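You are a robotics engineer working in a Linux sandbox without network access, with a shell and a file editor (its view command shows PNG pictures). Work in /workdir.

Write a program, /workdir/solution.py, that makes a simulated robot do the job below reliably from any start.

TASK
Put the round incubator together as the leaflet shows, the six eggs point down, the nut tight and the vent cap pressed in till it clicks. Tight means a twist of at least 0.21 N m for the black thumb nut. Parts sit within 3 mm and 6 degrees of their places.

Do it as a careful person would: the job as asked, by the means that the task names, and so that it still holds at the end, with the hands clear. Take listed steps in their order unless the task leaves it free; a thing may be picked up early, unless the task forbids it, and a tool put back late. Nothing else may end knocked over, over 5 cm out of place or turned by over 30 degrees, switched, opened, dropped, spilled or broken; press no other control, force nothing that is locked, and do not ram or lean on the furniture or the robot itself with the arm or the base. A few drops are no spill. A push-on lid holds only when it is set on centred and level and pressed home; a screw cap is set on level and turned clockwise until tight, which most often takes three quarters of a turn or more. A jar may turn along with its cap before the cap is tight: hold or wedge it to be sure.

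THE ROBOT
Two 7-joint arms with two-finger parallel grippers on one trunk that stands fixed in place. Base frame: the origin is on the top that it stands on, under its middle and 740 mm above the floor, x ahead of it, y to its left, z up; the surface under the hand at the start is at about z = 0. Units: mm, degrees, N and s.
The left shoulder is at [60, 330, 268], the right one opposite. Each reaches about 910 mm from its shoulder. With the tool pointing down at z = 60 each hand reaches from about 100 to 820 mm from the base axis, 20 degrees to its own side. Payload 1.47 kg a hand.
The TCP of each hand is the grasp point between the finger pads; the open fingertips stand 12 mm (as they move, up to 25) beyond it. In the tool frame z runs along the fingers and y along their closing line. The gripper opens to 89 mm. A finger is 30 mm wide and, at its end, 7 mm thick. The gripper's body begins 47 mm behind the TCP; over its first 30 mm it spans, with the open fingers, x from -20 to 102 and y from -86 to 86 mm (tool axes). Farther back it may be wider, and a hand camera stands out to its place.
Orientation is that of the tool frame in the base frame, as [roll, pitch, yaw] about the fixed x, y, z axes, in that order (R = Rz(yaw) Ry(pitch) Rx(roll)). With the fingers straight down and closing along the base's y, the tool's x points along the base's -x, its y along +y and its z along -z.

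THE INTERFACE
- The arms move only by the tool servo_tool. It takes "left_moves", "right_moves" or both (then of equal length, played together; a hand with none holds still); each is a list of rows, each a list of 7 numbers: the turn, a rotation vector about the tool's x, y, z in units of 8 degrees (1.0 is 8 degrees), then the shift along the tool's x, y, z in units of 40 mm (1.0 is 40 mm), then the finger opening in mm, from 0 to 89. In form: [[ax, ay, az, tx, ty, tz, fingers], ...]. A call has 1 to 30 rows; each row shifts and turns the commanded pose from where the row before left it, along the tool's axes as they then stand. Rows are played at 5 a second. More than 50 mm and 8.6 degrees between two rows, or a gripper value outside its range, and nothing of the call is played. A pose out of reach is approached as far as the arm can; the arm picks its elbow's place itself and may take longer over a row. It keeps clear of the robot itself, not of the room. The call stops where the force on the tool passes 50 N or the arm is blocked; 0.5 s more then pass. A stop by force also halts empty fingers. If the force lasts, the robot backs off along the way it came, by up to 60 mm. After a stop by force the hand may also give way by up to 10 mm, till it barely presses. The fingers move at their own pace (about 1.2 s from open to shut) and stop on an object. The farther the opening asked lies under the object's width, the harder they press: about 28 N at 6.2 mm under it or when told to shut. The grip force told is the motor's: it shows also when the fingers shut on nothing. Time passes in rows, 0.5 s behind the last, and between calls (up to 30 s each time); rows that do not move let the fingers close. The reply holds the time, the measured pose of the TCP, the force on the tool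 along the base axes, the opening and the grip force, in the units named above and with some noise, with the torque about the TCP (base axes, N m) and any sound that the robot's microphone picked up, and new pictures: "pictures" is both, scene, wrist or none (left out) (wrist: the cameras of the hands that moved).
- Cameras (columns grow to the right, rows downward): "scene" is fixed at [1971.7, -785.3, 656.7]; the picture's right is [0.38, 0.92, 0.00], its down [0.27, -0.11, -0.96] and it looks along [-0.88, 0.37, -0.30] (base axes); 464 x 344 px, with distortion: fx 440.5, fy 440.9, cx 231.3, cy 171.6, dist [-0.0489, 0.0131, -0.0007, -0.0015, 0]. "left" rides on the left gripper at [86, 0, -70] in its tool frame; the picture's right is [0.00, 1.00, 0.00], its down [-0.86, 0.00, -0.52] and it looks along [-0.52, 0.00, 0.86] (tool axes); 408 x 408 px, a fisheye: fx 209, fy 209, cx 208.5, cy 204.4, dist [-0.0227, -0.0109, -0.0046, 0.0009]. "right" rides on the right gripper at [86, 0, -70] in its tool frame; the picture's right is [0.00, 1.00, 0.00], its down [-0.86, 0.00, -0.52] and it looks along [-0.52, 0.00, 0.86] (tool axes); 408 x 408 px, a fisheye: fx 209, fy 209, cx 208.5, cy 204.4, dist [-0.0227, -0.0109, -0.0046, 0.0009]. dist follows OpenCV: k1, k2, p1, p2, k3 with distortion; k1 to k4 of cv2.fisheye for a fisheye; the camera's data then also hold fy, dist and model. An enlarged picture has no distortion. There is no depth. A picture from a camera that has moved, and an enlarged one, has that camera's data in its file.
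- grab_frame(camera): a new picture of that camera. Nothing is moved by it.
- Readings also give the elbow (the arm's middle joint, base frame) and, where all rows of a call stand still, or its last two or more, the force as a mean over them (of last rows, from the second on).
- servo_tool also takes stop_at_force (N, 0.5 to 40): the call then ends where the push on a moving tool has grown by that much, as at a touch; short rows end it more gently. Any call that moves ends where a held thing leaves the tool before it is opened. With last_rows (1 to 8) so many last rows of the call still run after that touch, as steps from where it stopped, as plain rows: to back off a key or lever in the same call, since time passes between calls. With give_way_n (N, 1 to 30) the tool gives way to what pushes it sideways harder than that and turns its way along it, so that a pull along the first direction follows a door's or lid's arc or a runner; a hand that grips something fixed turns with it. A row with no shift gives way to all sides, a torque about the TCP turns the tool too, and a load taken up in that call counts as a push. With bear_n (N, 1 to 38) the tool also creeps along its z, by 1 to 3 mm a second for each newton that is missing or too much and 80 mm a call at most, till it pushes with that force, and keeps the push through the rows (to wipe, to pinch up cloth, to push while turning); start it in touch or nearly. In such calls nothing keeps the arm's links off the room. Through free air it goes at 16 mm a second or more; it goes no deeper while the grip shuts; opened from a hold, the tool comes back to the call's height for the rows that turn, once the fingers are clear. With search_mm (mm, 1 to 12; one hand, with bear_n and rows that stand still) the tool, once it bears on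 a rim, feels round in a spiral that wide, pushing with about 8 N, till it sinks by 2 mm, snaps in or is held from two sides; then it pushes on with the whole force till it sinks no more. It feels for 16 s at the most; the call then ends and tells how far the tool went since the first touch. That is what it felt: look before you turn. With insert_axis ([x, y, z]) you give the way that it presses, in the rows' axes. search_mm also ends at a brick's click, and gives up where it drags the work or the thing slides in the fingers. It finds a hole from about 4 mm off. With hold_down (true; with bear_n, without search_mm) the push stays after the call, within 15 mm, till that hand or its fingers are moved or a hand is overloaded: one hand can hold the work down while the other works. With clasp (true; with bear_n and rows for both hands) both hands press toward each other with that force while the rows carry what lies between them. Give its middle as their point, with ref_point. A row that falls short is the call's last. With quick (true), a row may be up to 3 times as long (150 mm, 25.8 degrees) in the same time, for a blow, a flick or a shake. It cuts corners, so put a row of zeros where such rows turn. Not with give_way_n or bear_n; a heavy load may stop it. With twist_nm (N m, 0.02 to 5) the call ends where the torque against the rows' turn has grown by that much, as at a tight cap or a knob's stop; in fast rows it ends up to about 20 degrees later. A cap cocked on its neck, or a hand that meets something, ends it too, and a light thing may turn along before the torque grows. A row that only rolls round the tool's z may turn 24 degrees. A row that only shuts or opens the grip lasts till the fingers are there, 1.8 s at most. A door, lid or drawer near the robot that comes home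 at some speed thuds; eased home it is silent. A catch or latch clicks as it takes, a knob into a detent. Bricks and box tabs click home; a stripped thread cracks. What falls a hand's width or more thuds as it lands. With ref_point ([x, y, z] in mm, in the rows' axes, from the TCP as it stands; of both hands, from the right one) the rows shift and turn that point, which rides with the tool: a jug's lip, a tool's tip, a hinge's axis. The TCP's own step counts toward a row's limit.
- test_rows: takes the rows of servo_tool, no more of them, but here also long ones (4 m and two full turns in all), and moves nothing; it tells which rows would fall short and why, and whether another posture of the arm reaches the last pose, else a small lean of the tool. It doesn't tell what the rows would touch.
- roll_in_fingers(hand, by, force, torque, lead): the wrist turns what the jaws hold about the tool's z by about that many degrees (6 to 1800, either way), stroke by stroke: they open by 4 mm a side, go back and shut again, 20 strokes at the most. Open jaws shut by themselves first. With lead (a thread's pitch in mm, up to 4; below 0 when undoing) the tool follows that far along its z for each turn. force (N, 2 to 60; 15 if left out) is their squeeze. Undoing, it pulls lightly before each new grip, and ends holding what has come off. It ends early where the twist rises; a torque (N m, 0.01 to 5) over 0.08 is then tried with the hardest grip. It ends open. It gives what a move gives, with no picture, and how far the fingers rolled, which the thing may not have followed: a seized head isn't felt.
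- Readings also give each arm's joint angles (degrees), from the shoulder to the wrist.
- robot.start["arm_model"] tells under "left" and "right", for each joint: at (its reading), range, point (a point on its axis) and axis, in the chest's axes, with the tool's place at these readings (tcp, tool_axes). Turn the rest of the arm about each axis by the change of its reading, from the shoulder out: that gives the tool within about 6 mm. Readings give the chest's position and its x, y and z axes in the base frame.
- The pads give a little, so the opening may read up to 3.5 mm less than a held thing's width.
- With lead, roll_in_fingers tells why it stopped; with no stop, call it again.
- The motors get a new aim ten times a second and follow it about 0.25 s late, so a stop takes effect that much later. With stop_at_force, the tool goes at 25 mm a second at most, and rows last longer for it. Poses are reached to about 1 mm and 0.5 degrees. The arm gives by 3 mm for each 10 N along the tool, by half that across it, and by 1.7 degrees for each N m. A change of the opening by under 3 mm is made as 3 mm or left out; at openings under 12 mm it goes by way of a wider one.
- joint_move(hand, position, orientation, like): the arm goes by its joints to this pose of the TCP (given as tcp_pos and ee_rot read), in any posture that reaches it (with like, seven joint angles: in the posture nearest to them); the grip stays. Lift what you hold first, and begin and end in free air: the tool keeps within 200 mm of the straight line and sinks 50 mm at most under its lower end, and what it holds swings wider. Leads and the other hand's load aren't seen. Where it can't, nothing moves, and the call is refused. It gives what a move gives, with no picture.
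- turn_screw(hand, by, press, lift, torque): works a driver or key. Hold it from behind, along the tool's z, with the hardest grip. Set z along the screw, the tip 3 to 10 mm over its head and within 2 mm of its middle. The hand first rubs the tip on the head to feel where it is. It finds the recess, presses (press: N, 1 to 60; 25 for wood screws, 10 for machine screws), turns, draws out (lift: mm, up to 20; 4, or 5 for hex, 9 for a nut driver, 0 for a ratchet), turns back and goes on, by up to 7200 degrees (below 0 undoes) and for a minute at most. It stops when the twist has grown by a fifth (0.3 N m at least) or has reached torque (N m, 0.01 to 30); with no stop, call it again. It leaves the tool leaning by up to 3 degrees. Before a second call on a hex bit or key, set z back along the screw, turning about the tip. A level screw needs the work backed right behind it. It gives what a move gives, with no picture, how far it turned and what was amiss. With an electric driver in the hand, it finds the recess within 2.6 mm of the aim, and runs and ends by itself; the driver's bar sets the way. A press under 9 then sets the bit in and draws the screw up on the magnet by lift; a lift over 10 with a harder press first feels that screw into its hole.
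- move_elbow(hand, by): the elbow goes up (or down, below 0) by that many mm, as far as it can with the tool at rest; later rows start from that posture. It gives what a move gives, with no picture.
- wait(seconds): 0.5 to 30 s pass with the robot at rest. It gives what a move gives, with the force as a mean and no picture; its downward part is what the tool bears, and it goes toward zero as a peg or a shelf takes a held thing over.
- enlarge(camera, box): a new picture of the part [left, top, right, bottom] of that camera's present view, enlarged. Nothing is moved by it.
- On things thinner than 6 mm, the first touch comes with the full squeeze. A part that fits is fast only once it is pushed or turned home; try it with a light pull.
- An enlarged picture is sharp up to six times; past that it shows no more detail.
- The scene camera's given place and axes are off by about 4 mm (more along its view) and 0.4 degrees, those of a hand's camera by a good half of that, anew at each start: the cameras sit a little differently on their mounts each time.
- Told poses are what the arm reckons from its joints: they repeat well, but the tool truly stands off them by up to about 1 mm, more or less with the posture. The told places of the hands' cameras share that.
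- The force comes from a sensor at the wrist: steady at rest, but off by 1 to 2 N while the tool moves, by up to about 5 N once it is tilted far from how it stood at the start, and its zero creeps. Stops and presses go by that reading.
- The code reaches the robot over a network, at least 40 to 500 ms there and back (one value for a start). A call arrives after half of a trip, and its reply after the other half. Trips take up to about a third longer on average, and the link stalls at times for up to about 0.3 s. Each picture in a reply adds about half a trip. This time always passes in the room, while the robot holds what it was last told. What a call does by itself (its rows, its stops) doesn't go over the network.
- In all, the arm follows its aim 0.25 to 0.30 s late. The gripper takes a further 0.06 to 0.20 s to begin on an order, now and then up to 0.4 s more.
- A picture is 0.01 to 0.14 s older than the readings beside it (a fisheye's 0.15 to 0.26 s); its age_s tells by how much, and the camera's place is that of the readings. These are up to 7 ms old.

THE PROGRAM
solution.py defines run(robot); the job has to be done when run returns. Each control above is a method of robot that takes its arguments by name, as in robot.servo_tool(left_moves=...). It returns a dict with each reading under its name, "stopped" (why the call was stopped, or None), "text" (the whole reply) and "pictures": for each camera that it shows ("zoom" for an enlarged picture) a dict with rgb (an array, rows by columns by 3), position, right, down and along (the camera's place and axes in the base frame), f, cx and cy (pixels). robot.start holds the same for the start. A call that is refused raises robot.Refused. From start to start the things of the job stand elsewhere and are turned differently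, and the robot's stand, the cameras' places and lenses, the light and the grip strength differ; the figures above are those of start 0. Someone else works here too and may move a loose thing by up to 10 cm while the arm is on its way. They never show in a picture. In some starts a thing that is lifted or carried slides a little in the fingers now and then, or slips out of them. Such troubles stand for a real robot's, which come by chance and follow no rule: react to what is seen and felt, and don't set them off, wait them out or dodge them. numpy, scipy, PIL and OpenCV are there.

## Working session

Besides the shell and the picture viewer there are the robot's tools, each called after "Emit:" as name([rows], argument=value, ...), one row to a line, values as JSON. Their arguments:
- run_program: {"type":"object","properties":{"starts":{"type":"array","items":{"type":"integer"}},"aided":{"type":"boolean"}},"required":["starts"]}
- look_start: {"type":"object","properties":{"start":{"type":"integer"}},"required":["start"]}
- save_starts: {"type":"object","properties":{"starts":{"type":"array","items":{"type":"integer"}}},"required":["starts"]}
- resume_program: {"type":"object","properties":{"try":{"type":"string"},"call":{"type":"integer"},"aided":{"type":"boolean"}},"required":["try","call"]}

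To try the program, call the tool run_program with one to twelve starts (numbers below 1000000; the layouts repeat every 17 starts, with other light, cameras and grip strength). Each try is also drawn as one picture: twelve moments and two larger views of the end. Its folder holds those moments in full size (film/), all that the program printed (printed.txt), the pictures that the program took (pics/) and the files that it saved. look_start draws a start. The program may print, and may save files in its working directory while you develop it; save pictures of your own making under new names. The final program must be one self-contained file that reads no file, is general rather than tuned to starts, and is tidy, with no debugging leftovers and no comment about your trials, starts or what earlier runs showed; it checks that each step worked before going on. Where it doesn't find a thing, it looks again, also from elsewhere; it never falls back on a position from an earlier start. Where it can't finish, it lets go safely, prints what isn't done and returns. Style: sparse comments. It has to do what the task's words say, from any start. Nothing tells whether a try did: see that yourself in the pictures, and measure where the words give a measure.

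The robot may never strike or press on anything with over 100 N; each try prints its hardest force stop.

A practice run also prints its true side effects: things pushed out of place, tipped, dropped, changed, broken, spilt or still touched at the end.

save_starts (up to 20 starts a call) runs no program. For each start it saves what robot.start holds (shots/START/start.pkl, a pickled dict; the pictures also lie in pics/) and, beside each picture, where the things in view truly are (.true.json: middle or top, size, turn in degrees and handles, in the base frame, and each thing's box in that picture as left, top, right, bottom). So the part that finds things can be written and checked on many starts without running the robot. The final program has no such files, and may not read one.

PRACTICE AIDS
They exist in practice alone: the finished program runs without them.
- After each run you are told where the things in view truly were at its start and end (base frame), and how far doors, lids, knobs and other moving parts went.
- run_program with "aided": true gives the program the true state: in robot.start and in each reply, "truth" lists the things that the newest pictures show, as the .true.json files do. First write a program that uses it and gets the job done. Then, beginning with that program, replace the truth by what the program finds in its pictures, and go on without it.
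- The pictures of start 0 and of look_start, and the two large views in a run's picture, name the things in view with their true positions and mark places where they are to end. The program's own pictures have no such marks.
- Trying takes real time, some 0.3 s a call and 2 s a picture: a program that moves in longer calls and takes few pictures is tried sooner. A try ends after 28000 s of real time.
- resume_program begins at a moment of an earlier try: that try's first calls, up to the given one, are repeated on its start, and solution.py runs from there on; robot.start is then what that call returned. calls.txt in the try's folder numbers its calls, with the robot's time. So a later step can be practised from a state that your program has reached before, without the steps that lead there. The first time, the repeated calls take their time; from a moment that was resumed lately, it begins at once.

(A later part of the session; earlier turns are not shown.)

```bash
cd /workdir; cat src/10_geometry.py src/20_shapes.py src/30_world.py
```

```text
"""Puts the round incubator together: pots, carousel, thumb nut, eggs, dome and vent cap.

Poses are 4 x 4 matrices in the base frame; lengths are in mm and angles in degrees.
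"""
from contextlib import contextmanager, suppress
from copy import copy
from dataclasses import dataclass, field
from itertools import product

import cv2
import numpy as np
from scipy.ndimage import maximum_filter1d
from scipy.sparse import coo_matrix
from scipy.sparse.csgraph import dijkstra
from scipy.spatial import KDTree
from scipy.spatial.transform import Rotation, Slerp

HANDS = ("left", "right")


class Trouble(Exception):
    """A step did not work out."""


class Missing(Trouble):
    """A hand did not find a thing in its place."""

    def __init__(self, hand, thing):
        super().__init__(f"the {thing.name} is not where it was expected")
        self.hand, self.thing = hand, thing


# ---------------------------------------------------------------- geometry

def pose(rotation=np.eye(3), position=(0, 0, 0)):
    matrix = np.eye(4)
    matrix[:3, :3], matrix[:3, 3] = rotation, position
    return matrix


def shift(x=0.0, y=0.0, z=0.0):
    return pose(position=(x, y, z))


def turn(x=0.0, y=0.0, z=0.0):
    return pose(cv2.Rodrigues(np.radians([x, y, z]))[0])


def upward(poses, distance):
    return poses + np.multiply.outer(distance, shift(z=1) - np.eye(4))


def backward(poses, distance):
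    return poses @ shift(z=-distance)


def levelled(matrix):
    return shift(*matrix[:2, 3]) @ turn(z=bearing(matrix[:, 0]))


def inverse(matrix):
    return pose(matrix[:3, :3].T, -matrix[:3, :3].T @ matrix[:3, 3])


def apply(matrix, points):
    return np.asarray(points, float) @ np.swapaxes(matrix[..., :3, :3], -1, -2) + (
        matrix[:3, 3] if matrix.ndim == 2 else matrix[:, None, :3, 3])


def rotation_vector(matrix):
    return Rotation.from_matrix(matrix[:3, :3]).as_rotvec(degrees=True)


def nudged(matrix, change):
    """The pose shifted by change[:3] and turned about its own origin by change[3:], along the base axes."""
    return pose(turn(*change[3:6])[:3, :3] @ matrix[:3, :3], matrix[:3, 3] + change[:3])


def between(start, end, share):
    change = np.r_[end[:3, 3] - start[:3, 3], rotation_vector(end @ inverse(start))]
    return nudged(start, share * change)


def spaced(waypoints, stride, twirl=8.0):
    """The poses after the first along straight lines through the waypoints, at most so many mm and degrees apart."""
    path = []
    for start, end in zip(waypoints, waypoints[1:]):
        count = int(max(norm(end[:3, 3] - start[:3, 3]) / stride, norm(rotation_vector(inverse(start) @ end)) / twirl)) + 1
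        path += [between(start, end, (i + 1) / count) for i in range(count)]
    return path


def heading_of(tool):
    return bearing(-tool[:3, 1]) - 90


def pointing_down(heading, lean=0.0):
    """Tool orientation with the camera's side towards heading, leaning so that this side rises."""
    return turn(z=heading) @ turn(x=180) @ turn(y=lean)


def polar(radius, angle, z=0.0):
    radius, angle, z = np.broadcast_arrays(radius, np.radians(angle), z)
    return np.stack([radius * np.cos(angle), radius * np.sin(angle), z], -1).astype(float)


def bearing(vector):
    return np.degrees(np.arctan2(vector[1], vector[0]))


def wrapped(angle, period=360):
    return (angle + period / 2) % period - period / 2


def tilt_of(matrix):
    return np.degrees(np.arccos(np.clip(matrix[2, 2], -1, 1)))


def norm(vector):
    return np.linalg.norm(vector, axis=-1)


def differ(a, b, distance, angle):
    return norm(a[:3, 3] - b[:3, 3]) > distance or norm(rotation_vector(inverse(a) @ b)) > angle


def gap(a, b):
    """Horizontal distance between two poses."""
    return norm(a[:2, 3] - b[:2, 3])


# ---------------------------------------------------------------- the parts

@dataclass
class Kind:
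    colour: str
    outline: list                   # (radius, height) of the coloured body of revolution
    rims: list                      # (radius, height, x, y) of sharp circles that are seen from above
    solids: list                    # (x, y, inner radius, outer radius, bottom, top, rounding)
    width: float = 0                # where it is gripped
    opening: float = 0
    squeeze: float = 6
    tips: tuple = (0, 0)            # height of the fingertips on it in an upright and in a leaning grasp
    lead: float = 8                 # how far over its seat it meets its guide
    sag: float = 14                 # room that is left under it in case it slides in the fingers
    turns: int = 0                  # how many of its turns look alike; 0 for all
    lies: tuple = ()                # the tilts at which it can lie on its side

    @property
    def middle(self):
        heights = [z for _, z in self.outline] or [0]
        return np.array([0, 0, (min(heights) + max(heights)) / 2])

    @property
    def radius(self):
        return max((r for r, _ in self.outline), default=0)

    @property
    def extent(self):
        return max(solid[3] for solid in self.solids)

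    @property
    def release(self):
        return (self.width + self.opening) / 2

    def resting(self, turned, x=0.0, y=0.0):
        """The pose in which it rests on the table, turned as given and with its middle over a place."""
        height = self.radius if 45 < tilt_of(turned) < 135 else self.middle[2]
        return pose(turned[:3, :3], (x, y, height)) @ shift(*-self.middle)


RINGS = [polar(52, a)[:2] for a in (0, 120, 240)]
CUPS = [polar(58, a)[:2] for a in range(0, 360, 60)]
WELLS = list(product((-66, 0, 66), (-33, 33)))
EGG = [(20.94 * np.sin(t) * (1 + 0.13 * np.cos(t)), max(0, 26.3 + 28.7 * np.cos(t))) for t in np.linspace(0.05, 2.83, 19)]

KINDS = {
    "base": Kind("teal", [(100.3, 0), (100.3, 56)],
                 [(95.85, 54.4, 0, 0), (18.8, 41.2, 0, 0)] + [(26.15, 21.5, *c) for c in RINGS],
                 [(0, 0, 0, 100, 0, 14, 0), (0, 0, 89, 100, 0, 48, 0), (0, 0, 95, 100, 0, 56, 0),
                  (0, 0, 0, 19, 0, 42, 0), (0, 0, 0, 7, 0, 70, 0), (0, 0, 0, 3, 70, 92, 0)]
                 + [(*c, 22, 26, 0, 21.5, 0) for c in RINGS] + [(102, y, 0, 16, 0, 46, 0) for y in (-24, 0, 24)],
                 turns=3),
    "pot": Kind("blue", [(19.4, 0), (21.08, 1.2), (21.08, 25)], [(21.08, 25, 0, 0), (18, 25, 0, 0)],
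                [(0, 0, 0, 21, 0, 25, 0)], width=42, opening=60, tips=(11, 4), lies=(90,)),
    "carousel": Kind("orange", [(85.1, 0), (85.1, 4)],
                     [(15.2, 34, 0, 0)] + [(r, 26, *c) for c in CUPS for r in (21.1, 25.8)],
                     [(0, 0, 0, 85, 0, 4, 0), (0, 0, 0, 15, 0, 34, 0)]
                     + [(*c, 20, 25.7, 20, 26, 0) for c in CUPS] + [(*c, 0, 20, 0, 20, 0) for c in CUPS],
                     width=30, opening=37.5, squeeze=7, tips=(18, 18), lead=28, turns=6),
    "nut": Kind("black", [(10.7, 0), (15.3, 7.55), (15.3, 16.5), (13.6, 18)], [(3.3, 18, 0, 0)],
                [(0, 0, 0, 15.6, 0, 18, 0)], width=30.4, opening=48, tips=(5, 3), lead=10, lies=(90,)),
    "egg": Kind("egg", EGG, [], [(0, 0, 0, 21, 9, 55, 21), (0, 0, 0, 14, 0, 28, 14)],
                width=41.5, opening=60, tips=(24, 17.2), lead=12, sag=6, lies=(84, 99)),
    "dome": Kind("teal", [(24.1, 75), (24.1, 95)], [(24.1, 95, 0, 0), (17.05, 95, 0, 0), (15.55, 93.5, 0, 0)],
                 [(0, 0, 0, 94.5, 0, 48, 0), (0, 0, 0, 94.5, 5, 75, 35), (0, 0, 15.4, 24, 72, 95, 0)],
                 width=48, opening=66, squeeze=8, tips=(77.5, 77)),
    "cap": Kind("red", [(15, 0), (20.05, 10), (20.05, 24), (18, 26)], [(20.05, 24, 0, 0)],
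                [(0, 0, 0, 15, 0, 10, 0), (0, 0, 0, 20, 10, 26, 0)], width=40, opening=58, tips=(12.5, 6), lies=(90,)),
    "holder": Kind("pale", [], [(r, 26, *c) for c in WELLS for r in (21.1, 25.8)],
                   [(*c, 19, 26, 0, 26, 0) for c in WELLS]),
}
SEATS = {
    "pot": [shift(*c, 13.5) for c in RINGS],
    "carousel": [shift(z=42) @ turn(z=30)],
    "nut": [shift(z=82)],
    "egg": [shift(*polar(58, angle, 46)) for angle in range(30, 360, 60)],
    "dome": [shift(z=48)],
    "cap": [shift(z=135)],
}
GUIDES = {"pot": "base", "carousel": "base", "nut": "carousel", "egg": "carousel", "dome": "carousel", "cap": "dome"}
COUNTS = {"base": 1, "carousel": 1, "dome": 1, "pot": 3, "cap": 1, "nut": 1, "egg": 6}

# The leaflet's stand, seen from the side as (y, z): the front edge, the board's top and the foot's rear edge.
STAND = np.array([(-96.5, 1.5), (53, 265), (96.5, 1.5)])
STAND_HALF_WIDTH = 210
STAND_OPENING = 56


@dataclass(eq=False)
class Thing:
    name: str
    pose: np.ndarray
    seat: np.ndarray = None                         # its pose in the base's frame, once it is mounted
    refused: list = field(default_factory=list)     # tool poses that did not work where it lies now

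    @property
    def kind(self):
        return KINDS[self.name]

    @property
    def middle(self):
        return apply(self.pose, self.kind.middle)

    @property
    def stance(self):
        tilt = tilt_of(self.pose)
        return "upright" if tilt < 30 else "lying" if tilt < 150 else "upside down"


# ---------------------------------------------------------------- the robot

def fingertip(opening):
    """How far the fingertips stand beyond the TCP."""
    return np.sqrt(55 ** 2 - (35.5 - (89 - opening) / 2) ** 2) - 30


def gripper_balls(opening):
    """Balls (x, y, z, radius) that fill the gripper, in the tool frame."""
    tip, half = fingertip(opening), opening / 2
    side = [(x, half + 3.5, tip - z, 3.5) for x in (-12, -4, 4, 12) for z in (3.5, 11, 20, 33)]
    side += [(x, half + 8, tip - z, 5) for x in (-4, 4) for z in (16, 27)]
    side += [(0, half + 13, tip - 44, 14), (0, half + 26, tip - 61, 15), (0, half / 2 + 32, tip / 2 - 76, 16),
             (4, 26, -72, 26), (3, 24, -98, 32), (0, 14, -124, 38)]
    side += [(x, y, -53, 8) for x in (-13, 22) for y in (14, 42)] + [(-50, 12, z, 7) for z in (-76, -103)]
    middle = [(0, 0, -75, 28), (-40, 0, -90, 17), (0, 0, -150, 44), (88, 0, -72, 22), (58, 0, -100, 12)]
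    return np.array(side + [(x, -y, z, r) for x, y, z, r in side] + middle, float)


def carried_balls(thing, grasp, sag):
    """Balls that fill a thing that hangs by sag under its place, in the frame of the tool that holds it at grasp."""
    balls = []
    for x, y, _, outer, bottom, top, rounding in thing.kind.solids:
        radius = max(rounding, min(outer, top - bottom, 12) / 2)
        ring = polar(outer - radius, np.arange(0, 360, max(12, 500 / outer) if outer > radius else 360))
        balls += [(*(p + (x, y, bottom + radius)), radius) for p in ring]
    balls = np.array(balls)
    return np.c_[apply(inverse(thing.pose @ grasp) @ upward(thing.pose, -sag), balls[:, :3]), balls[:, 3]]


MAST = np.array([(0, 0, 0, 48, 0, 46, 0)] + [(x, 0, 0, 32, 40, 112, 0) for x in (15, -30, -75)]
                + [(x, y, 0, 20, 85, 120, 0) for x in (30, 58) for y in (-14, 14)]
                + [(-15 - 0.27 * (z - 100), 0, 0, 24, z - 24, z + 24, 24) for z in range(125, 800, 35)], float)


class Arm:
    """Kinematics of one arm."""

    def __init__(self, model, start):
        chest = pose(np.array(start["chest axes"]).T, start["chest position"])
        self.rest = np.array(model["at"], float)
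        self.limits = np.array(model["range"], float)
        self.points = apply(chest, model["point"])
        self.axes = np.array(model["axis"]) @ chest[:3, :3].T
        self.axes /= norm(self.axes)[:, None]
        self.tool = chest @ pose(Rotation.from_matrix(np.array(model["tool_axes"]).T).as_matrix(), model["tcp"])
        self.shoulder = self.points[0]
        self.column = np.array([(*self.shoulder[:2], 0, 64, 0, 14, 0), (*self.shoulder[:2], 0, 50, 0, 200, 0),
                                (*self.shoulder[:2], 0, 75, 190, 340, 50)])

    def forward(self, joints):
        """The joints' points and axes, and the tool's pose."""
        rotation, offset = np.eye(3), np.zeros(3)
        points, axes = np.empty((7, 3)), np.empty((7, 3))
        for i, angle in enumerate(np.radians(joints - self.rest)):
            points[i], axes[i] = rotation @ self.points[i] + offset, rotation @ self.axes[i]
            rotation = rotation @ cv2.Rodrigues(self.axes[i] * angle)[0]
            offset = points[i] - rotation @ self.points[i]
        return points, axes, pose(rotation, offset) @ self.tool

    def solve(self, target, joints, free=1.0, steps=12):
        """The nearest joint angles that reach the pose, or None."""
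        for _ in range(steps):
            points, axes, tool = self.forward(joints)
            twist = cv2.Rodrigues(target[:3, :3] @ tool[:3, :3].T)[0].ravel()
            error = np.r_[target[:3, 3] - tool[:3, 3], 300 * twist]
            if norm(error) < 0.5:
                inside = (joints > self.limits[:, 0] + 8) & (joints < self.limits[:, 1] - 8)
                return joints if inside.all() and joints[3] > 26 else None
            jacobian = np.vstack([np.cross(axes, tool[:3, 3] - points).T, 300 * axes.T]) * free
            change = np.degrees(jacobian.T @ np.linalg.solve(jacobian @ jacobian.T + 25 * np.eye(6), error))
            joints = joints + change * min(1, 20 / np.abs(change).max())
        return None

    def posture(self, target, swivel=0.0):
        """Joint angles for the pose with the elbow up, swung aside by swivel."""
        wrist = apply(target, (0, 0, -247)) - self.shoulder
        if norm(wrist) > 730:
            return None
        heading, sense = bearing(wrist), np.sign(self.axes[0, 2])
        roll = wrapped(heading - heading_of(target))
        guess = np.array([heading * sense - swivel, 20, swivel, 90, 0, 65, roll * sense])
        return self.solve(target, guess, np.array([1, 1, 0, 1, 1, 1, 1]), 30)

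    def follow(self, joints, path):
        """The joint angles along a finely spaced path, or None."""
        passed = []
        for target in path:
            joints = self.solve(target, joints)
            if joints is None:
                return None
            passed.append(joints)
        return passed

    def link_balls(self, joints):
        """Balls that fill the links, from the wrist back to the shoulder."""
        points, axes, _ = self.forward(joints)
        shoulder, elbow, wrist, flange = points[[0, 3, 4, 6]]
        up = axes[4] * np.sign(axes[4] @ (elbow - wrist))
        back = axes[6] * np.sign(axes[6] @ (wrist - flange))
        balls = [(*(flange + back * d), 46) for d in (35, 85)] + [(*wrist, 60)]
        balls += [(*(wrist + up * d - axes[5] * 55), 44) for d in (0, 60)]
        balls += [(*(wrist + up * d), 50) for d in (60, 120, 180, 240)] + [(*elbow, 85), (*(elbow - axes[3] * 70), 62)]
        balls += [(*(points[2] + (shoulder - points[2]) * s), 65) for s in (0.1, 0.35, 0.6, 0.85)]
        balls += [(*(shoulder + (points[2] - shoulder) * s + axes[1] * aside), 62) for s, aside in ((0.35, 60), (0, 75))]
        return np.array(balls)


# ---------------------------------------------------------------- the room

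def solid_distances(solids, points):
    """Distance of each point from each upright ring with rounded edges."""
    x, y, inner, outer, bottom, top, rounding = solids.T.astype(np.float32)
    points = points.astype(np.float32)[..., None]
    radial = np.hypot(points[..., 0, :] - x, points[..., 1, :] - y)
    across = np.maximum(radial - outer + rounding, np.where(inner > 0, inner - radial, -np.inf))
    along = np.maximum(points[..., 2, :] - top, bottom - points[..., 2, :]) + rounding
    return np.hypot(np.maximum(across, 0), np.maximum(along, 0)) + np.minimum(np.maximum(across, along), 0) - rounding


def stand_distances(stand, points):
    """Distance of each point from the leaflet's board, its foot and the struts between them."""
    local = apply(inverse(stand), points)
    front, top, rear = STAND
    corners = [(front, top), (front, rear), (front + 0.65 * (top - front), rear)]
    distances = []
    for (a, b), half_width in zip(corners, (STAND_HALF_WIDTH, STAND_HALF_WIDTH, 130)):
        share = np.clip((local[..., 1:] - a) @ (b - a) / norm(b - a) ** 2, 0, 1)
        across = norm(local[..., 1:] - a - share[..., None] * (b - a))
        distances.append(np.hypot(across, np.maximum(np.abs(local[..., 0]) - half_width, 0)))
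    return np.min(distances, 0) - 2


def solids_of(thing):
    solids = np.array(thing.kind.solids, float)
    centres = apply(thing.pose, np.c_[solids[:, :2], solids[:, 4:6].mean(1)])
    half = (solids[:, 5] - solids[:, 4]) / 2
    if tilt_of(thing.pose) > 20:
        half = solids[:, 3] = np.maximum(half, solids[:, 3])
    return np.c_[centres[:, :2], solids[:, 2:4], centres[:, 2] - half, centres[:, 2] + half, solids[:, 6]]


def balls_as_solids(balls):
    x, y, z, radius = balls.T
    return np.c_[x, y, 0 * x, radius, z - radius, z + radius, radius]


def placed(balls, tool):
    """Balls in the tool frame, carried to one pose or to several."""
    centres = apply(np.asarray(tool), balls[:, :3])
    return np.concatenate([centres, np.broadcast_to(balls[:, 3:], centres.shape[:-1] + (1,))], -1)


class Obstacles:
    """What one hand has to keep clear of."""

    def __init__(self, things, stand, fixed, own):
        self.things = np.vstack([solids_of(t) for t in things] + [np.empty((0, 7))])
        self.stand, self.fixed, self.own = stand, fixed, own

    def room(self, balls, own=True, table=True):
        """The free space around each ball."""
        points = balls[..., :3]
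        low, high = points.reshape(-1, 3).min(0) - 140, points.reshape(-1, 3).max(0) + 140
        solids = np.vstack([self.things, self.fixed] + [self.own] * own)
        near = (np.abs(solids[:, :2] - (low + high)[:2] / 2) < (high - low)[:2] / 2 + solids[:, 3:4]).all(1)
        solids = solids[near & (solids[:, 5] > low[2])]
        room = np.minimum(points[..., 0] + 190, 200)
        if table:
            room = np.minimum(room, points[..., 2])
        if len(solids):
            room = np.minimum(room, solid_distances(solids, points).min(-1))
        if self.stand is not None:
            room = np.minimum(room, stand_distances(self.stand, points) - 4)
        return room - balls[..., 3]

    def tool_room(self, balls, tools):
        """The free space around the balls of a tool at each of its poses."""
        return self.room(placed(balls, tools)).min(-1)

    def arm_room(self, arm, postures):
        balls = np.array([arm.link_balls(joints) for joints in postures])
        return min(self.room(balls, own=False).min(), self.room(balls[:, :4]).min())
```

```bash
cd /workdir; cat src/60_rig.py src/70_planning.py
```

```text
# ---------------------------------------------------------------- the controls

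class Rig:
    """The robot's controls in terms of poses and pictures."""

    def __init__(self, robot):
        self.robot, self.readings = robot, robot.start
        self.arms = {hand: Arm(robot.start["arm_model"][hand], robot.start) for hand in HANDS}
        self.eyes = {camera: Eye() for camera in (*HANDS, "scene")}
        self.lenses = {hand: Lens(robot.start["pictures"][hand], self.eyes[hand], self.tool(hand)) for hand in HANDS}
        self.opening = dict.fromkeys(HANDS, 89.0)

    def call(self, control, **arguments):
        try:
            reply = getattr(self.robot, control)(**arguments)
        except self.robot.Refused as refusal:
            raise Trouble(f"{control} was refused: {refusal}") from refusal
        self.readings = {**self.readings, **reply}
        return reply

    def read(self, hand, name):
        return np.array(self.readings[f"{hand}_{name}"], float)

    def tool(self, hand):
        rotation = Rotation.from_euler("xyz", self.read(hand, "ee_rot"), degrees=True)
        return pose(rotation.as_matrix(), self.read(hand, "tcp_pos"))

    def joints(self, hand):
        return self.read(hand, "joint angles")

    def width(self, hand):
        return float(self.read(hand, "gripper_width"))

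    def gripping(self, hand):
        return self.read(hand, "grip_force") > 4 and self.width(hand) > 15

    def rows(self, hand, path):
        steps = [inverse(a) @ b for a, b in zip([self.tool(hand), *path], path)]
        return [[*(rotation_vector(step) / 8).tolist(), *(step[:3, 3] / 40).tolist(), float(self.opening[hand])]
                for step in steps]

    def move(self, hand, *waypoints, stride=45.0, twirl=8.0, **options):
        """Goes straight from waypoint to waypoint; gives the last reply."""
        rows = self.rows(hand, spaced([self.tool(hand), *waypoints], stride, twirl))
        rows.append([0.0] * 6 + rows[-1][6:])
        for first in range(0, len(rows), 30):
            reply = self.call("servo_tool", **{f"{hand}_moves": rows[first:first + 30]}, **options)
            if reply["stopped"] or "out of reach" in reply["text"]:
                break
        return reply

    def go(self, hand, *waypoints, within=3.0, **options):
        """Moves through free air, and makes sure that the tool has arrived."""
        end = waypoints[-1]
        for _ in range(3):
            stopped = self.move(hand, *waypoints, **options)["stopped"]
            miss = norm(self.tool(hand)[:3, 3] - end[:3, 3]) + norm(rotation_vector(inverse(end) @ self.tool(hand)))
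            if stopped or miss > 25:
                raise Trouble(f"the {hand} hand did not get through: {stopped or 'out of reach'}")
            if miss < within:
                return
            waypoints = [end]
        if miss > within + 3:
            raise Trouble(f"the {hand} hand falls short")

    def creep(self, hand, step, twist=0.0):
        """Shifts the commanded pose a little along the base axes and turns it about the tool's z; gives the reply."""
        row = [0.0, 0.0, twist / 24, *(self.tool(hand)[:3, :3].T @ step / 120).tolist(), float(self.opening[hand])]
        return self.call("servo_tool", **{f"{hand}_moves": [row] * 3})

    def can_follow(self, hand, path):
        path = path[::-1][::len(path) // 30 + 1][::-1]
        return f"{hand} hand would fall short" not in self.call("test_rows", **{f"{hand}_moves": self.rows(hand, path)})

    def swing(self, hand, target, like):
        """Goes by the joints, high over the table."""
        orientation = Rotation.from_matrix(target[:3, :3]).as_euler("xyz", degrees=True)
        reply = self.call("joint_move", hand=hand, position=target[:3, 3].tolist(), orientation=orientation.tolist(),
                          like=like.tolist())
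        if reply["stopped"]:
            raise Trouble(f"the {hand} arm was stopped: {reply['stopped']}")

    def grip(self, hand, opening):
        self.opening[hand] = opening
        self.call("servo_tool", **{f"{hand}_moves": [[0.0] * 6 + [float(opening)]]})
        return self.width(hand)

    def body(self, hand):
        """Balls that fill an arm and its gripper."""
        return np.vstack([self.arms[hand].link_balls(self.joints(hand)),
                          placed(gripper_balls(self.width(hand)), self.tool(hand))])

    def frame(self, hand):
        """A hand camera's whole view, without the robot."""
        picture = Picture(self.call("grab_frame", camera=hand)["pictures"][hand], self.eyes[hand], self.tool(hand))
        picture.hide_solids(MAST)
        for side, arm in self.arms.items():
            picture.hide_gripper(self.tool(side), self.width(side))
            picture.hide_balls(arm.link_balls(self.joints(side))[7 * (side == hand):])
            picture.hide_solids(arm.column)
        picture.learn_cast()
        return picture

    def zoom(self, hand, centre, radius):
        """An enlarged view of a ball of space, without the fingers."""
        lens = self.lenses[hand]
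        centre = apply(lens.tool @ inverse(self.tool(hand)), centre)
        size = np.array(lens.data["rgb"].shape[1::-1])
        half = np.clip(lens.data["f"] * np.arctan(radius * lens.scale(centre) / lens.data["f"]), 34, 125)
        middle = np.clip(lens.project(centre), half, size - half)
        box = np.r_[middle - half, middle + half].round().astype(int).tolist()
        data = self.call("enlarge", camera=hand, box=box)["pictures"]["zoom"]
        picture = Picture(data, self.eyes[hand], self.tool(hand))
        picture.hide_gripper(self.tool(hand), self.width(hand))
        return picture


# ---------------------------------------------------------------- planning

HIGH = 400          # at this height the hands are clear of everything on the table
BACK_OFF = 75       # from here a hand looks at what it is about to grip
CELL = 15           # the spacing of the places through which ways are sought


@dataclass
class Plan:
    """How one hand takes a thing to a goal."""
    thing: Thing
    hand: str
    grasp: np.ndarray       # the tool in the thing's frame
    entry: tuple            # the pose that the hand comes down from, and the arm's posture there
    path: list
    goal: np.ndarray        # the thing's pose at the end
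    final: bool


def grips(thing):
    """Tool poses that grip a thing across its axis."""
    kind, frame, leans = thing.kind, thing.pose, (0, 12, 24, 36, 45, 53, 60, -12, -24, -36)
    if thing.stance == "upside down":
        frame = frame @ shift(*2 * kind.middle) @ turn(x=180)
    stances, headings = [pose(frame[:3, :3])], range(30, 360, 60) if kind.turns else range(0, 360, 15)
    if thing.stance == "lying":
        stances = [turn(*spin * frame[:3, 2]) for spin in (0, -15, 15, -30, 30)]
        headings, leans = bearing(frame[:, 2]) + np.array([0, 180]), range(-42, 61, 6)
    tools = []
    for axes, heading, lean in product(stances, headings, leans):
        sine, cosine = np.sin(np.radians(lean)), np.cos(np.radians(lean))
        pad = np.array([-8 * sine, 0, fingertip(kind.width) - 6 - 4 * abs(sine)])
        height = np.interp(abs(lean), (0, 55), kind.tips) + (6 + 4 * abs(sine)) * cosine + (15 - 8 * abs(sine)) * abs(sine)
        if thing.stance == "lying" and thing.name != "egg":
            height = kind.outline[-1][1] - 4.5
        tools.append(shift(*apply(frame, (0, 0, height))) @ axes @ pointing_down(heading, lean) @ shift(*-pad))
    return np.array(tools)


def lean_of(tools):
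    return np.degrees(np.arccos(np.clip(-tools[..., 2, 2], -1, 1)))


def strain(arm, tools):
    """How awkward tool poses are for an arm."""
    wrists = apply(tools, [(0, 0, -247)])[:, 0] - arm.shoulder
    stretch = norm(wrists)
    roll = np.abs(wrapped(bearing(wrists.T) - bearing(-tools[:, :3, 1].T) + 90))
    awkward = (np.maximum(stretch - 640, 0) / 3 + np.maximum(275 - stretch, 0) / 3 + stretch / 100 + roll / 40
               + np.maximum(roll - 130, 0) / 3)
    return np.where((stretch > 728) | (stretch < 240) | (roll > 162), np.inf, awkward)


def crowding(obstacles, opening, tools, way_out):
    """How tight it is around open fingers at the tool poses and on their way out."""
    balls = gripper_balls(opening)
    tight = np.where(obstacles.tool_room(balls, tools) < 0.5, np.inf, 0.0)
    if np.isfinite(tight).any():
        free = np.isfinite(tight)
        room = np.min([obstacles.tool_room(balls, way_out(tools[free], d)) for d in (9, 25, 50, BACK_OFF)], 0)
        tight[free] = np.where(room < 1.5, np.inf, 90 / np.clip(room, 1, 9) - 10)
    return tight


def passable(arm, obstacles, joints, path):
    """The arm's posture at the end of a path along which its links stay clear, or None."""
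    postures = arm.follow(joints, path)
    return postures[-1] if postures and obstacles.arm_room(arm, postures) > 6 else None


def way_up(arm, obstacles, joints, start, opening):
    """A straight way from start to a pose high over the table: that pose and the posture there, or None."""
    inward = np.r_[arm.shoulder[:2] - start[:2, 3], 0] / norm(arm.shoulder[:2] - start[:2, 3])
    aside, balls = np.cross(inward, (0, 0, 1)), gripper_balls(opening)
    least = min(8, obstacles.tool_room(balls, start) - 1)
    for pull, swerve in sorted(product((0, 70, 140, 220, -80), (0, -90, 90, -180, 180)), key=norm):
        top = shift(*(pull * inward + swerve * aside + (0, 0, HIGH - start[2, 3]))) @ start
        path = spaced([start, top], 30)
        if strain(arm, top[None])[0] < 35 and obstacles.tool_room(balls, path).min() > least:
            posture = passable(arm, obstacles, joints, path)
            if posture is not None:
                return top, posture
    return None


def poses_between(arm, start, end):
    """The tool at table height at start, at end and at places around them, turned more like the nearer one."""
    ends = np.array([start[:3, 3], end[:3, 3]]) * (1, 1, 0)
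    places = plane(ends.min(0) - 225, ends.max(0) + 225, CELL, 0).reshape(-1, 3)
    places = places[norm(places[:, None] - ends).sum(1) < norm(ends[1] - ends[0]) + 400]
    distances = norm(places[:, None] - ends) + 0.01
    places, shares = np.vstack([ends, places]), np.r_[0, 1, distances[:, 0] / distances.sum(1)]
    rolls = [wrapped(heading_of(tool) - bearing(tool[:3, 3] - arm.shoulder)) for tool in (start, end)]
    leans = Slerp((0, 1), Rotation.from_matrix([(turn(z=-heading_of(tool)) @ tool)[:3, :3] for tool in (start, end)]))
    headings = bearing((places - arm.shoulder).T) + np.interp(shares, (0, 1), rolls)
    tools = np.tile(np.eye(4), (len(places), 1, 1))
    tools[:, :3, :3] = (Rotation.from_rotvec(np.outer(headings, (0, 0, 1)), degrees=True) * leans(shares)).as_matrix()
    tools[:, :3, 3] = places
    return tools


def clear_heights(obstacles, balls, tools, margin):
    """How far each tool pose has to be lifted to be clear of the table, and how much more for the things on it."""
    spheres = placed(balls, tools)
    least = margin + 0.1 - (spheres[..., 2] - spheres[..., 3]).min(1)
    more = 256.0 * (obstacles.tool_room(balls, upward(tools, least)) < margin)
    blocked = np.flatnonzero(more)
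    for step in (128, 64, 32, 16, 8, 4, 2) if len(blocked) else ():
        more[blocked] -= step * (obstacles.tool_room(balls, upward(tools, least + more - step)[blocked]) > margin)
    return least - 0.35 * margin, more


def cheapest_route(places, tolls):
    """The indices of neighbouring places that lead from the first to the second, or None."""
    a, b = KDTree(places[:, :2]).query_pairs(1.5 * CELL, output_type="ndarray").T
    steps = places[a] - places[b]
    costs = (norm(steps[:, :2]) + 0.1) * (tolls[a] + tolls[b]) + np.abs(steps[:, 2])
    _, onward = dijkstra(coo_matrix((costs, (a, b)), (len(places),) * 2), False, 1, return_predecessors=True)
    route = [0]
    while route[-1] >= 0 and route[-1] != 1:
        route.append(onward[route[-1]])
    return route if route[-1] == 1 else None


def way_across(arm, obstacles, joints, start, end, hand_balls, load_balls, hover):
    """A path that carries something to a pose over end, around things rather than over them; or None."""
    balls, tools = np.vstack([hand_balls, load_balls]), poses_between(arm, start, end)
    least, more = clear_heights(obstacles, balls, tools, 13)
    heights = least + more
    heights[1] = max(heights[1], end[2, 3] + hover)
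    awkward = np.where(more < 256, 1 + strain(arm, upward(tools, heights)) / 30, np.inf)
    for caution in (0.07, 0.003):
        route = cheapest_route(upward(tools, heights)[:, :3, 3], awkward + caution * more)
        if not route:
            break
        path = list(upward(tools[route], maximum_filter1d(heights[route], 3)))
        if (obstacles.tool_room(balls, spaced(path, 15)).min() > 4
                and obstacles.tool_room(hand_balls, spaced([start, path[0]], 15) + spaced([end, path[-1]], 15)).min() > 1
                and passable(arm, obstacles, joints, spaced([start, *path[:-1:2], path[-1], end], 45, 15)) is not None):
            return path
    return None


def skimming(obstacles, balls, waypoints):
    """A path over the waypoints that is no higher than it has to be between the first and the last."""
    tools = np.array([waypoints[0], *spaced([upward(tool, waypoints[0][2, 3] - tool[2, 3]) for tool in waypoints], 10)])
    heights = np.maximum(np.add(*clear_heights(obstacles, balls, tools, 7)), 0)
    heights[-1] = max(heights[-1], waypoints[-1][2, 3] - waypoints[0][2, 3])
    along = np.r_[0, np.cumsum(norm(np.diff(tools[:, :2, 3], axis=0)))]
    return upward(tools, (heights - 1.3 * np.abs(along - along[:, None])).max(1))


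def way_over_rim(arm, obstacles, joints, base, egg, start, end):
    """The path into the base on which an egg is least likely to fall far, or None.

    It is best taken in between two cups: from the top of a cup it would tumble out over the rim.
    """
    held = inverse(start) @ egg.pose
    balls = np.vstack([gripper_balls(egg.kind.width), carried_balls(egg, inverse(held), 0)])
    over = pose(end[:3, :3], -end[:3, :3] @ apply(held, egg.kind.middle))
    gates = [[shift(*place) @ over for place in apply(base, polar((135, 85), angle))] for angle in range(0, 360, 60)]
    ways = []
    for gate in [*gates, []]:
        path = skimming(obstacles, balls, [start, *gate, end])
        x, y, z = apply(inverse(base) @ path @ held, [egg.kind.middle])[:, 0].T
        fall = z - egg.kind.middle[2] - np.where(np.hypot(x, y) < (97 if gate else 83), 40, 0)
        ways.append((ramp(fall, 40, 55).sum() + len(path) / 15, list(path)))
    for _, path in sorted(ways, key=lambda way: way[0]):
        if passable(arm, obstacles, joints, path[::2]) is not None:
            return path
    return None


def way_in(arm, obstacles, tool, opening):
    """How the arm gets down to a grip: its posture there and its entry; or None."""
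    for swivel in (0, -25, 25, -50, 50):
        joints = arm.posture(tool, swivel)
        hover = backward(tool, BACK_OFF)
        posture = None if joints is None else passable(arm, obstacles, joints, [tool, *spaced([tool, hover], 40)])
        entry = None if posture is None else way_up(arm, obstacles, posture, hover, opening)
        if entry:
            return joints, entry
    return None


def handy_goals(arm, obstacles, thing, tool, goals, extras):
    """The few best goals for a thing that is held with the tool at this pose."""
    ends = goals @ inverse(thing.pose) @ tool
    costs = extras + strain(arm, ends) + np.abs(wrapped(bearing(ends[:, :3, 1].T) - bearing(tool[:, 1]))) / 60
    costs[(lean_of(ends) > 70) | (np.abs(ends[:, 2, 1] - tool[2, 1]) > 0.2 + abs(tool[2, 1]))] = np.inf
    order = [i for i in np.argsort(costs)[:160] if np.isfinite(costs[i])]
    costs = costs[order] + crowding(obstacles, thing.kind.release, ends[order], upward) if order else []
    return [goals[order[i]] for i in np.argsort(costs)[:4] if np.isfinite(costs[i])]


def way_to(arm, obstacles, thing, tool, joints, goals):
    """The path to the first of the goals to which a held thing can be carried, and that goal; or None."""
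    grasp = inverse(thing.pose) @ tool
    for goal in goals:
        there = arm.solve(goal @ grasp, joints, steps=40)
        if there is None or obstacles.arm_room(arm, [there]) < 6:
            continue
        path = way_across(arm, obstacles, joints, tool, goal @ grasp, gripper_balls(thing.kind.width),
                          carried_balls(thing, grasp, thing.kind.sag), thing.kind.lead + 20)
        if path:
            return path, goal
    return None


def plan_move(bench, thing, goals, extras, most_lean, final):
    """The handiest way to take a thing to one of the goals, each of which has an extra cost; or None."""
    kind, tools, choices = thing.kind, grips(thing), []
    upright = lean_of(inverse(thing.pose) @ tools)
    for hand, arm in bench.rig.arms.items():
        costs = strain(arm, tools) + lean_of(tools) / 3 + (tools[:, 2, 0] < -0.1) * lean_of(tools) / 6
        costs += min(strain(arm, goals @ pointing_down(0)[None] @ shift(z=-30)))
        costs += max(0, 340 - norm(thing.middle[:2] - arm.shoulder[:2] * (1, -1))) / 6 + max(
            0, 160 - thing.middle[0]) / 6 * (thing.middle[1] * arm.shoulder[1] < 0)
        costs[upright > most_lean] = np.inf
        for bad_hand, bad in thing.refused:
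            likeness = norm((tools - bad)[:, :3, :3].reshape(-1, 9))
            costs += np.where(likeness < 0.1, np.inf, np.interp(likeness, (0.2, 1), (40, 6))) if bad_hand == hand else 0
        usable = np.flatnonzero(np.isfinite(costs))
        if len(usable):
            costs[usable] += crowding(bench.obstacles(hand), kind.opening, tools[usable], backward) + final * upright[usable] / 3
        choices += [(costs[i], hand, i) for i in usable if np.isfinite(costs[i])]

    for _, hand, index in sorted(choices)[:70]:
        arm, obstacles, tool = bench.rig.arms[hand], bench.obstacles(hand, thing), tools[index]
        handy = handy_goals(arm, obstacles, thing, tool, goals, extras)
        approach = handy and way_in(arm, obstacles, tool, kind.opening)
        way = approach and way_to(arm, obstacles, thing, tool, approach[0], handy)
        if way:
            return Plan(thing, hand, inverse(thing.pose) @ tool, approach[1], *way, final)
    return None


def stand_grips(stand):
    """Tool poses that grip the top edge of the leaflet's board."""
    edge = stand.pose @ shift(0, *STAND[1]) @ turn(x=bearing(STAND[1] - STAND[0]) - 90)
    return np.array([edge @ shift(x) @ pointing_down(heading, lean)
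                     for x, heading, lean in product(range(-120, 121, 15), (0, 180), range(0, 46, 9))])


def plan_stand_move(bench, goals):
    """The handiest way to lift the leaflet's stand to one of the first goals, held near its middle; or None."""
    stand, tools, choices = bench.stand, stand_grips(bench.stand), []
    grasps = inverse(stand.pose) @ tools
    for (hand, arm), (rank, goal) in product(bench.rig.arms.items(), enumerate(goals[:25])):
        costs = (np.maximum(strain(arm, upward(tools, 15)), strain(arm, upward(goal @ grasps, 15))) / 4
                 + np.abs(grasps[:, 0, 3]) / 5 + rank / 3)
        choices += [(costs[i], hand, i, rank) for i in np.flatnonzero(np.isfinite(costs))]
    for _, hand, index, rank in sorted(choices)[:300]:
        arm, obstacles, tool, end = bench.rig.arms[hand], bench.obstacles(hand), tools[index], goals[rank] @ grasps[index]
        path = upward(np.array([tool, goals[rank] @ inverse(levelled(stand.pose)) @ tool, end]), 18)
        approach = obstacles.tool_room(gripper_balls(STAND_OPENING), tool) > 2 and way_in(arm, obstacles, tool, STAND_OPENING)
        if approach and arm.follow(approach[0], spaced([tool, *path, end], 20)):
            return Plan(stand, hand, grasps[index], approach[1], list(path), goals[rank], False)
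    return None
```

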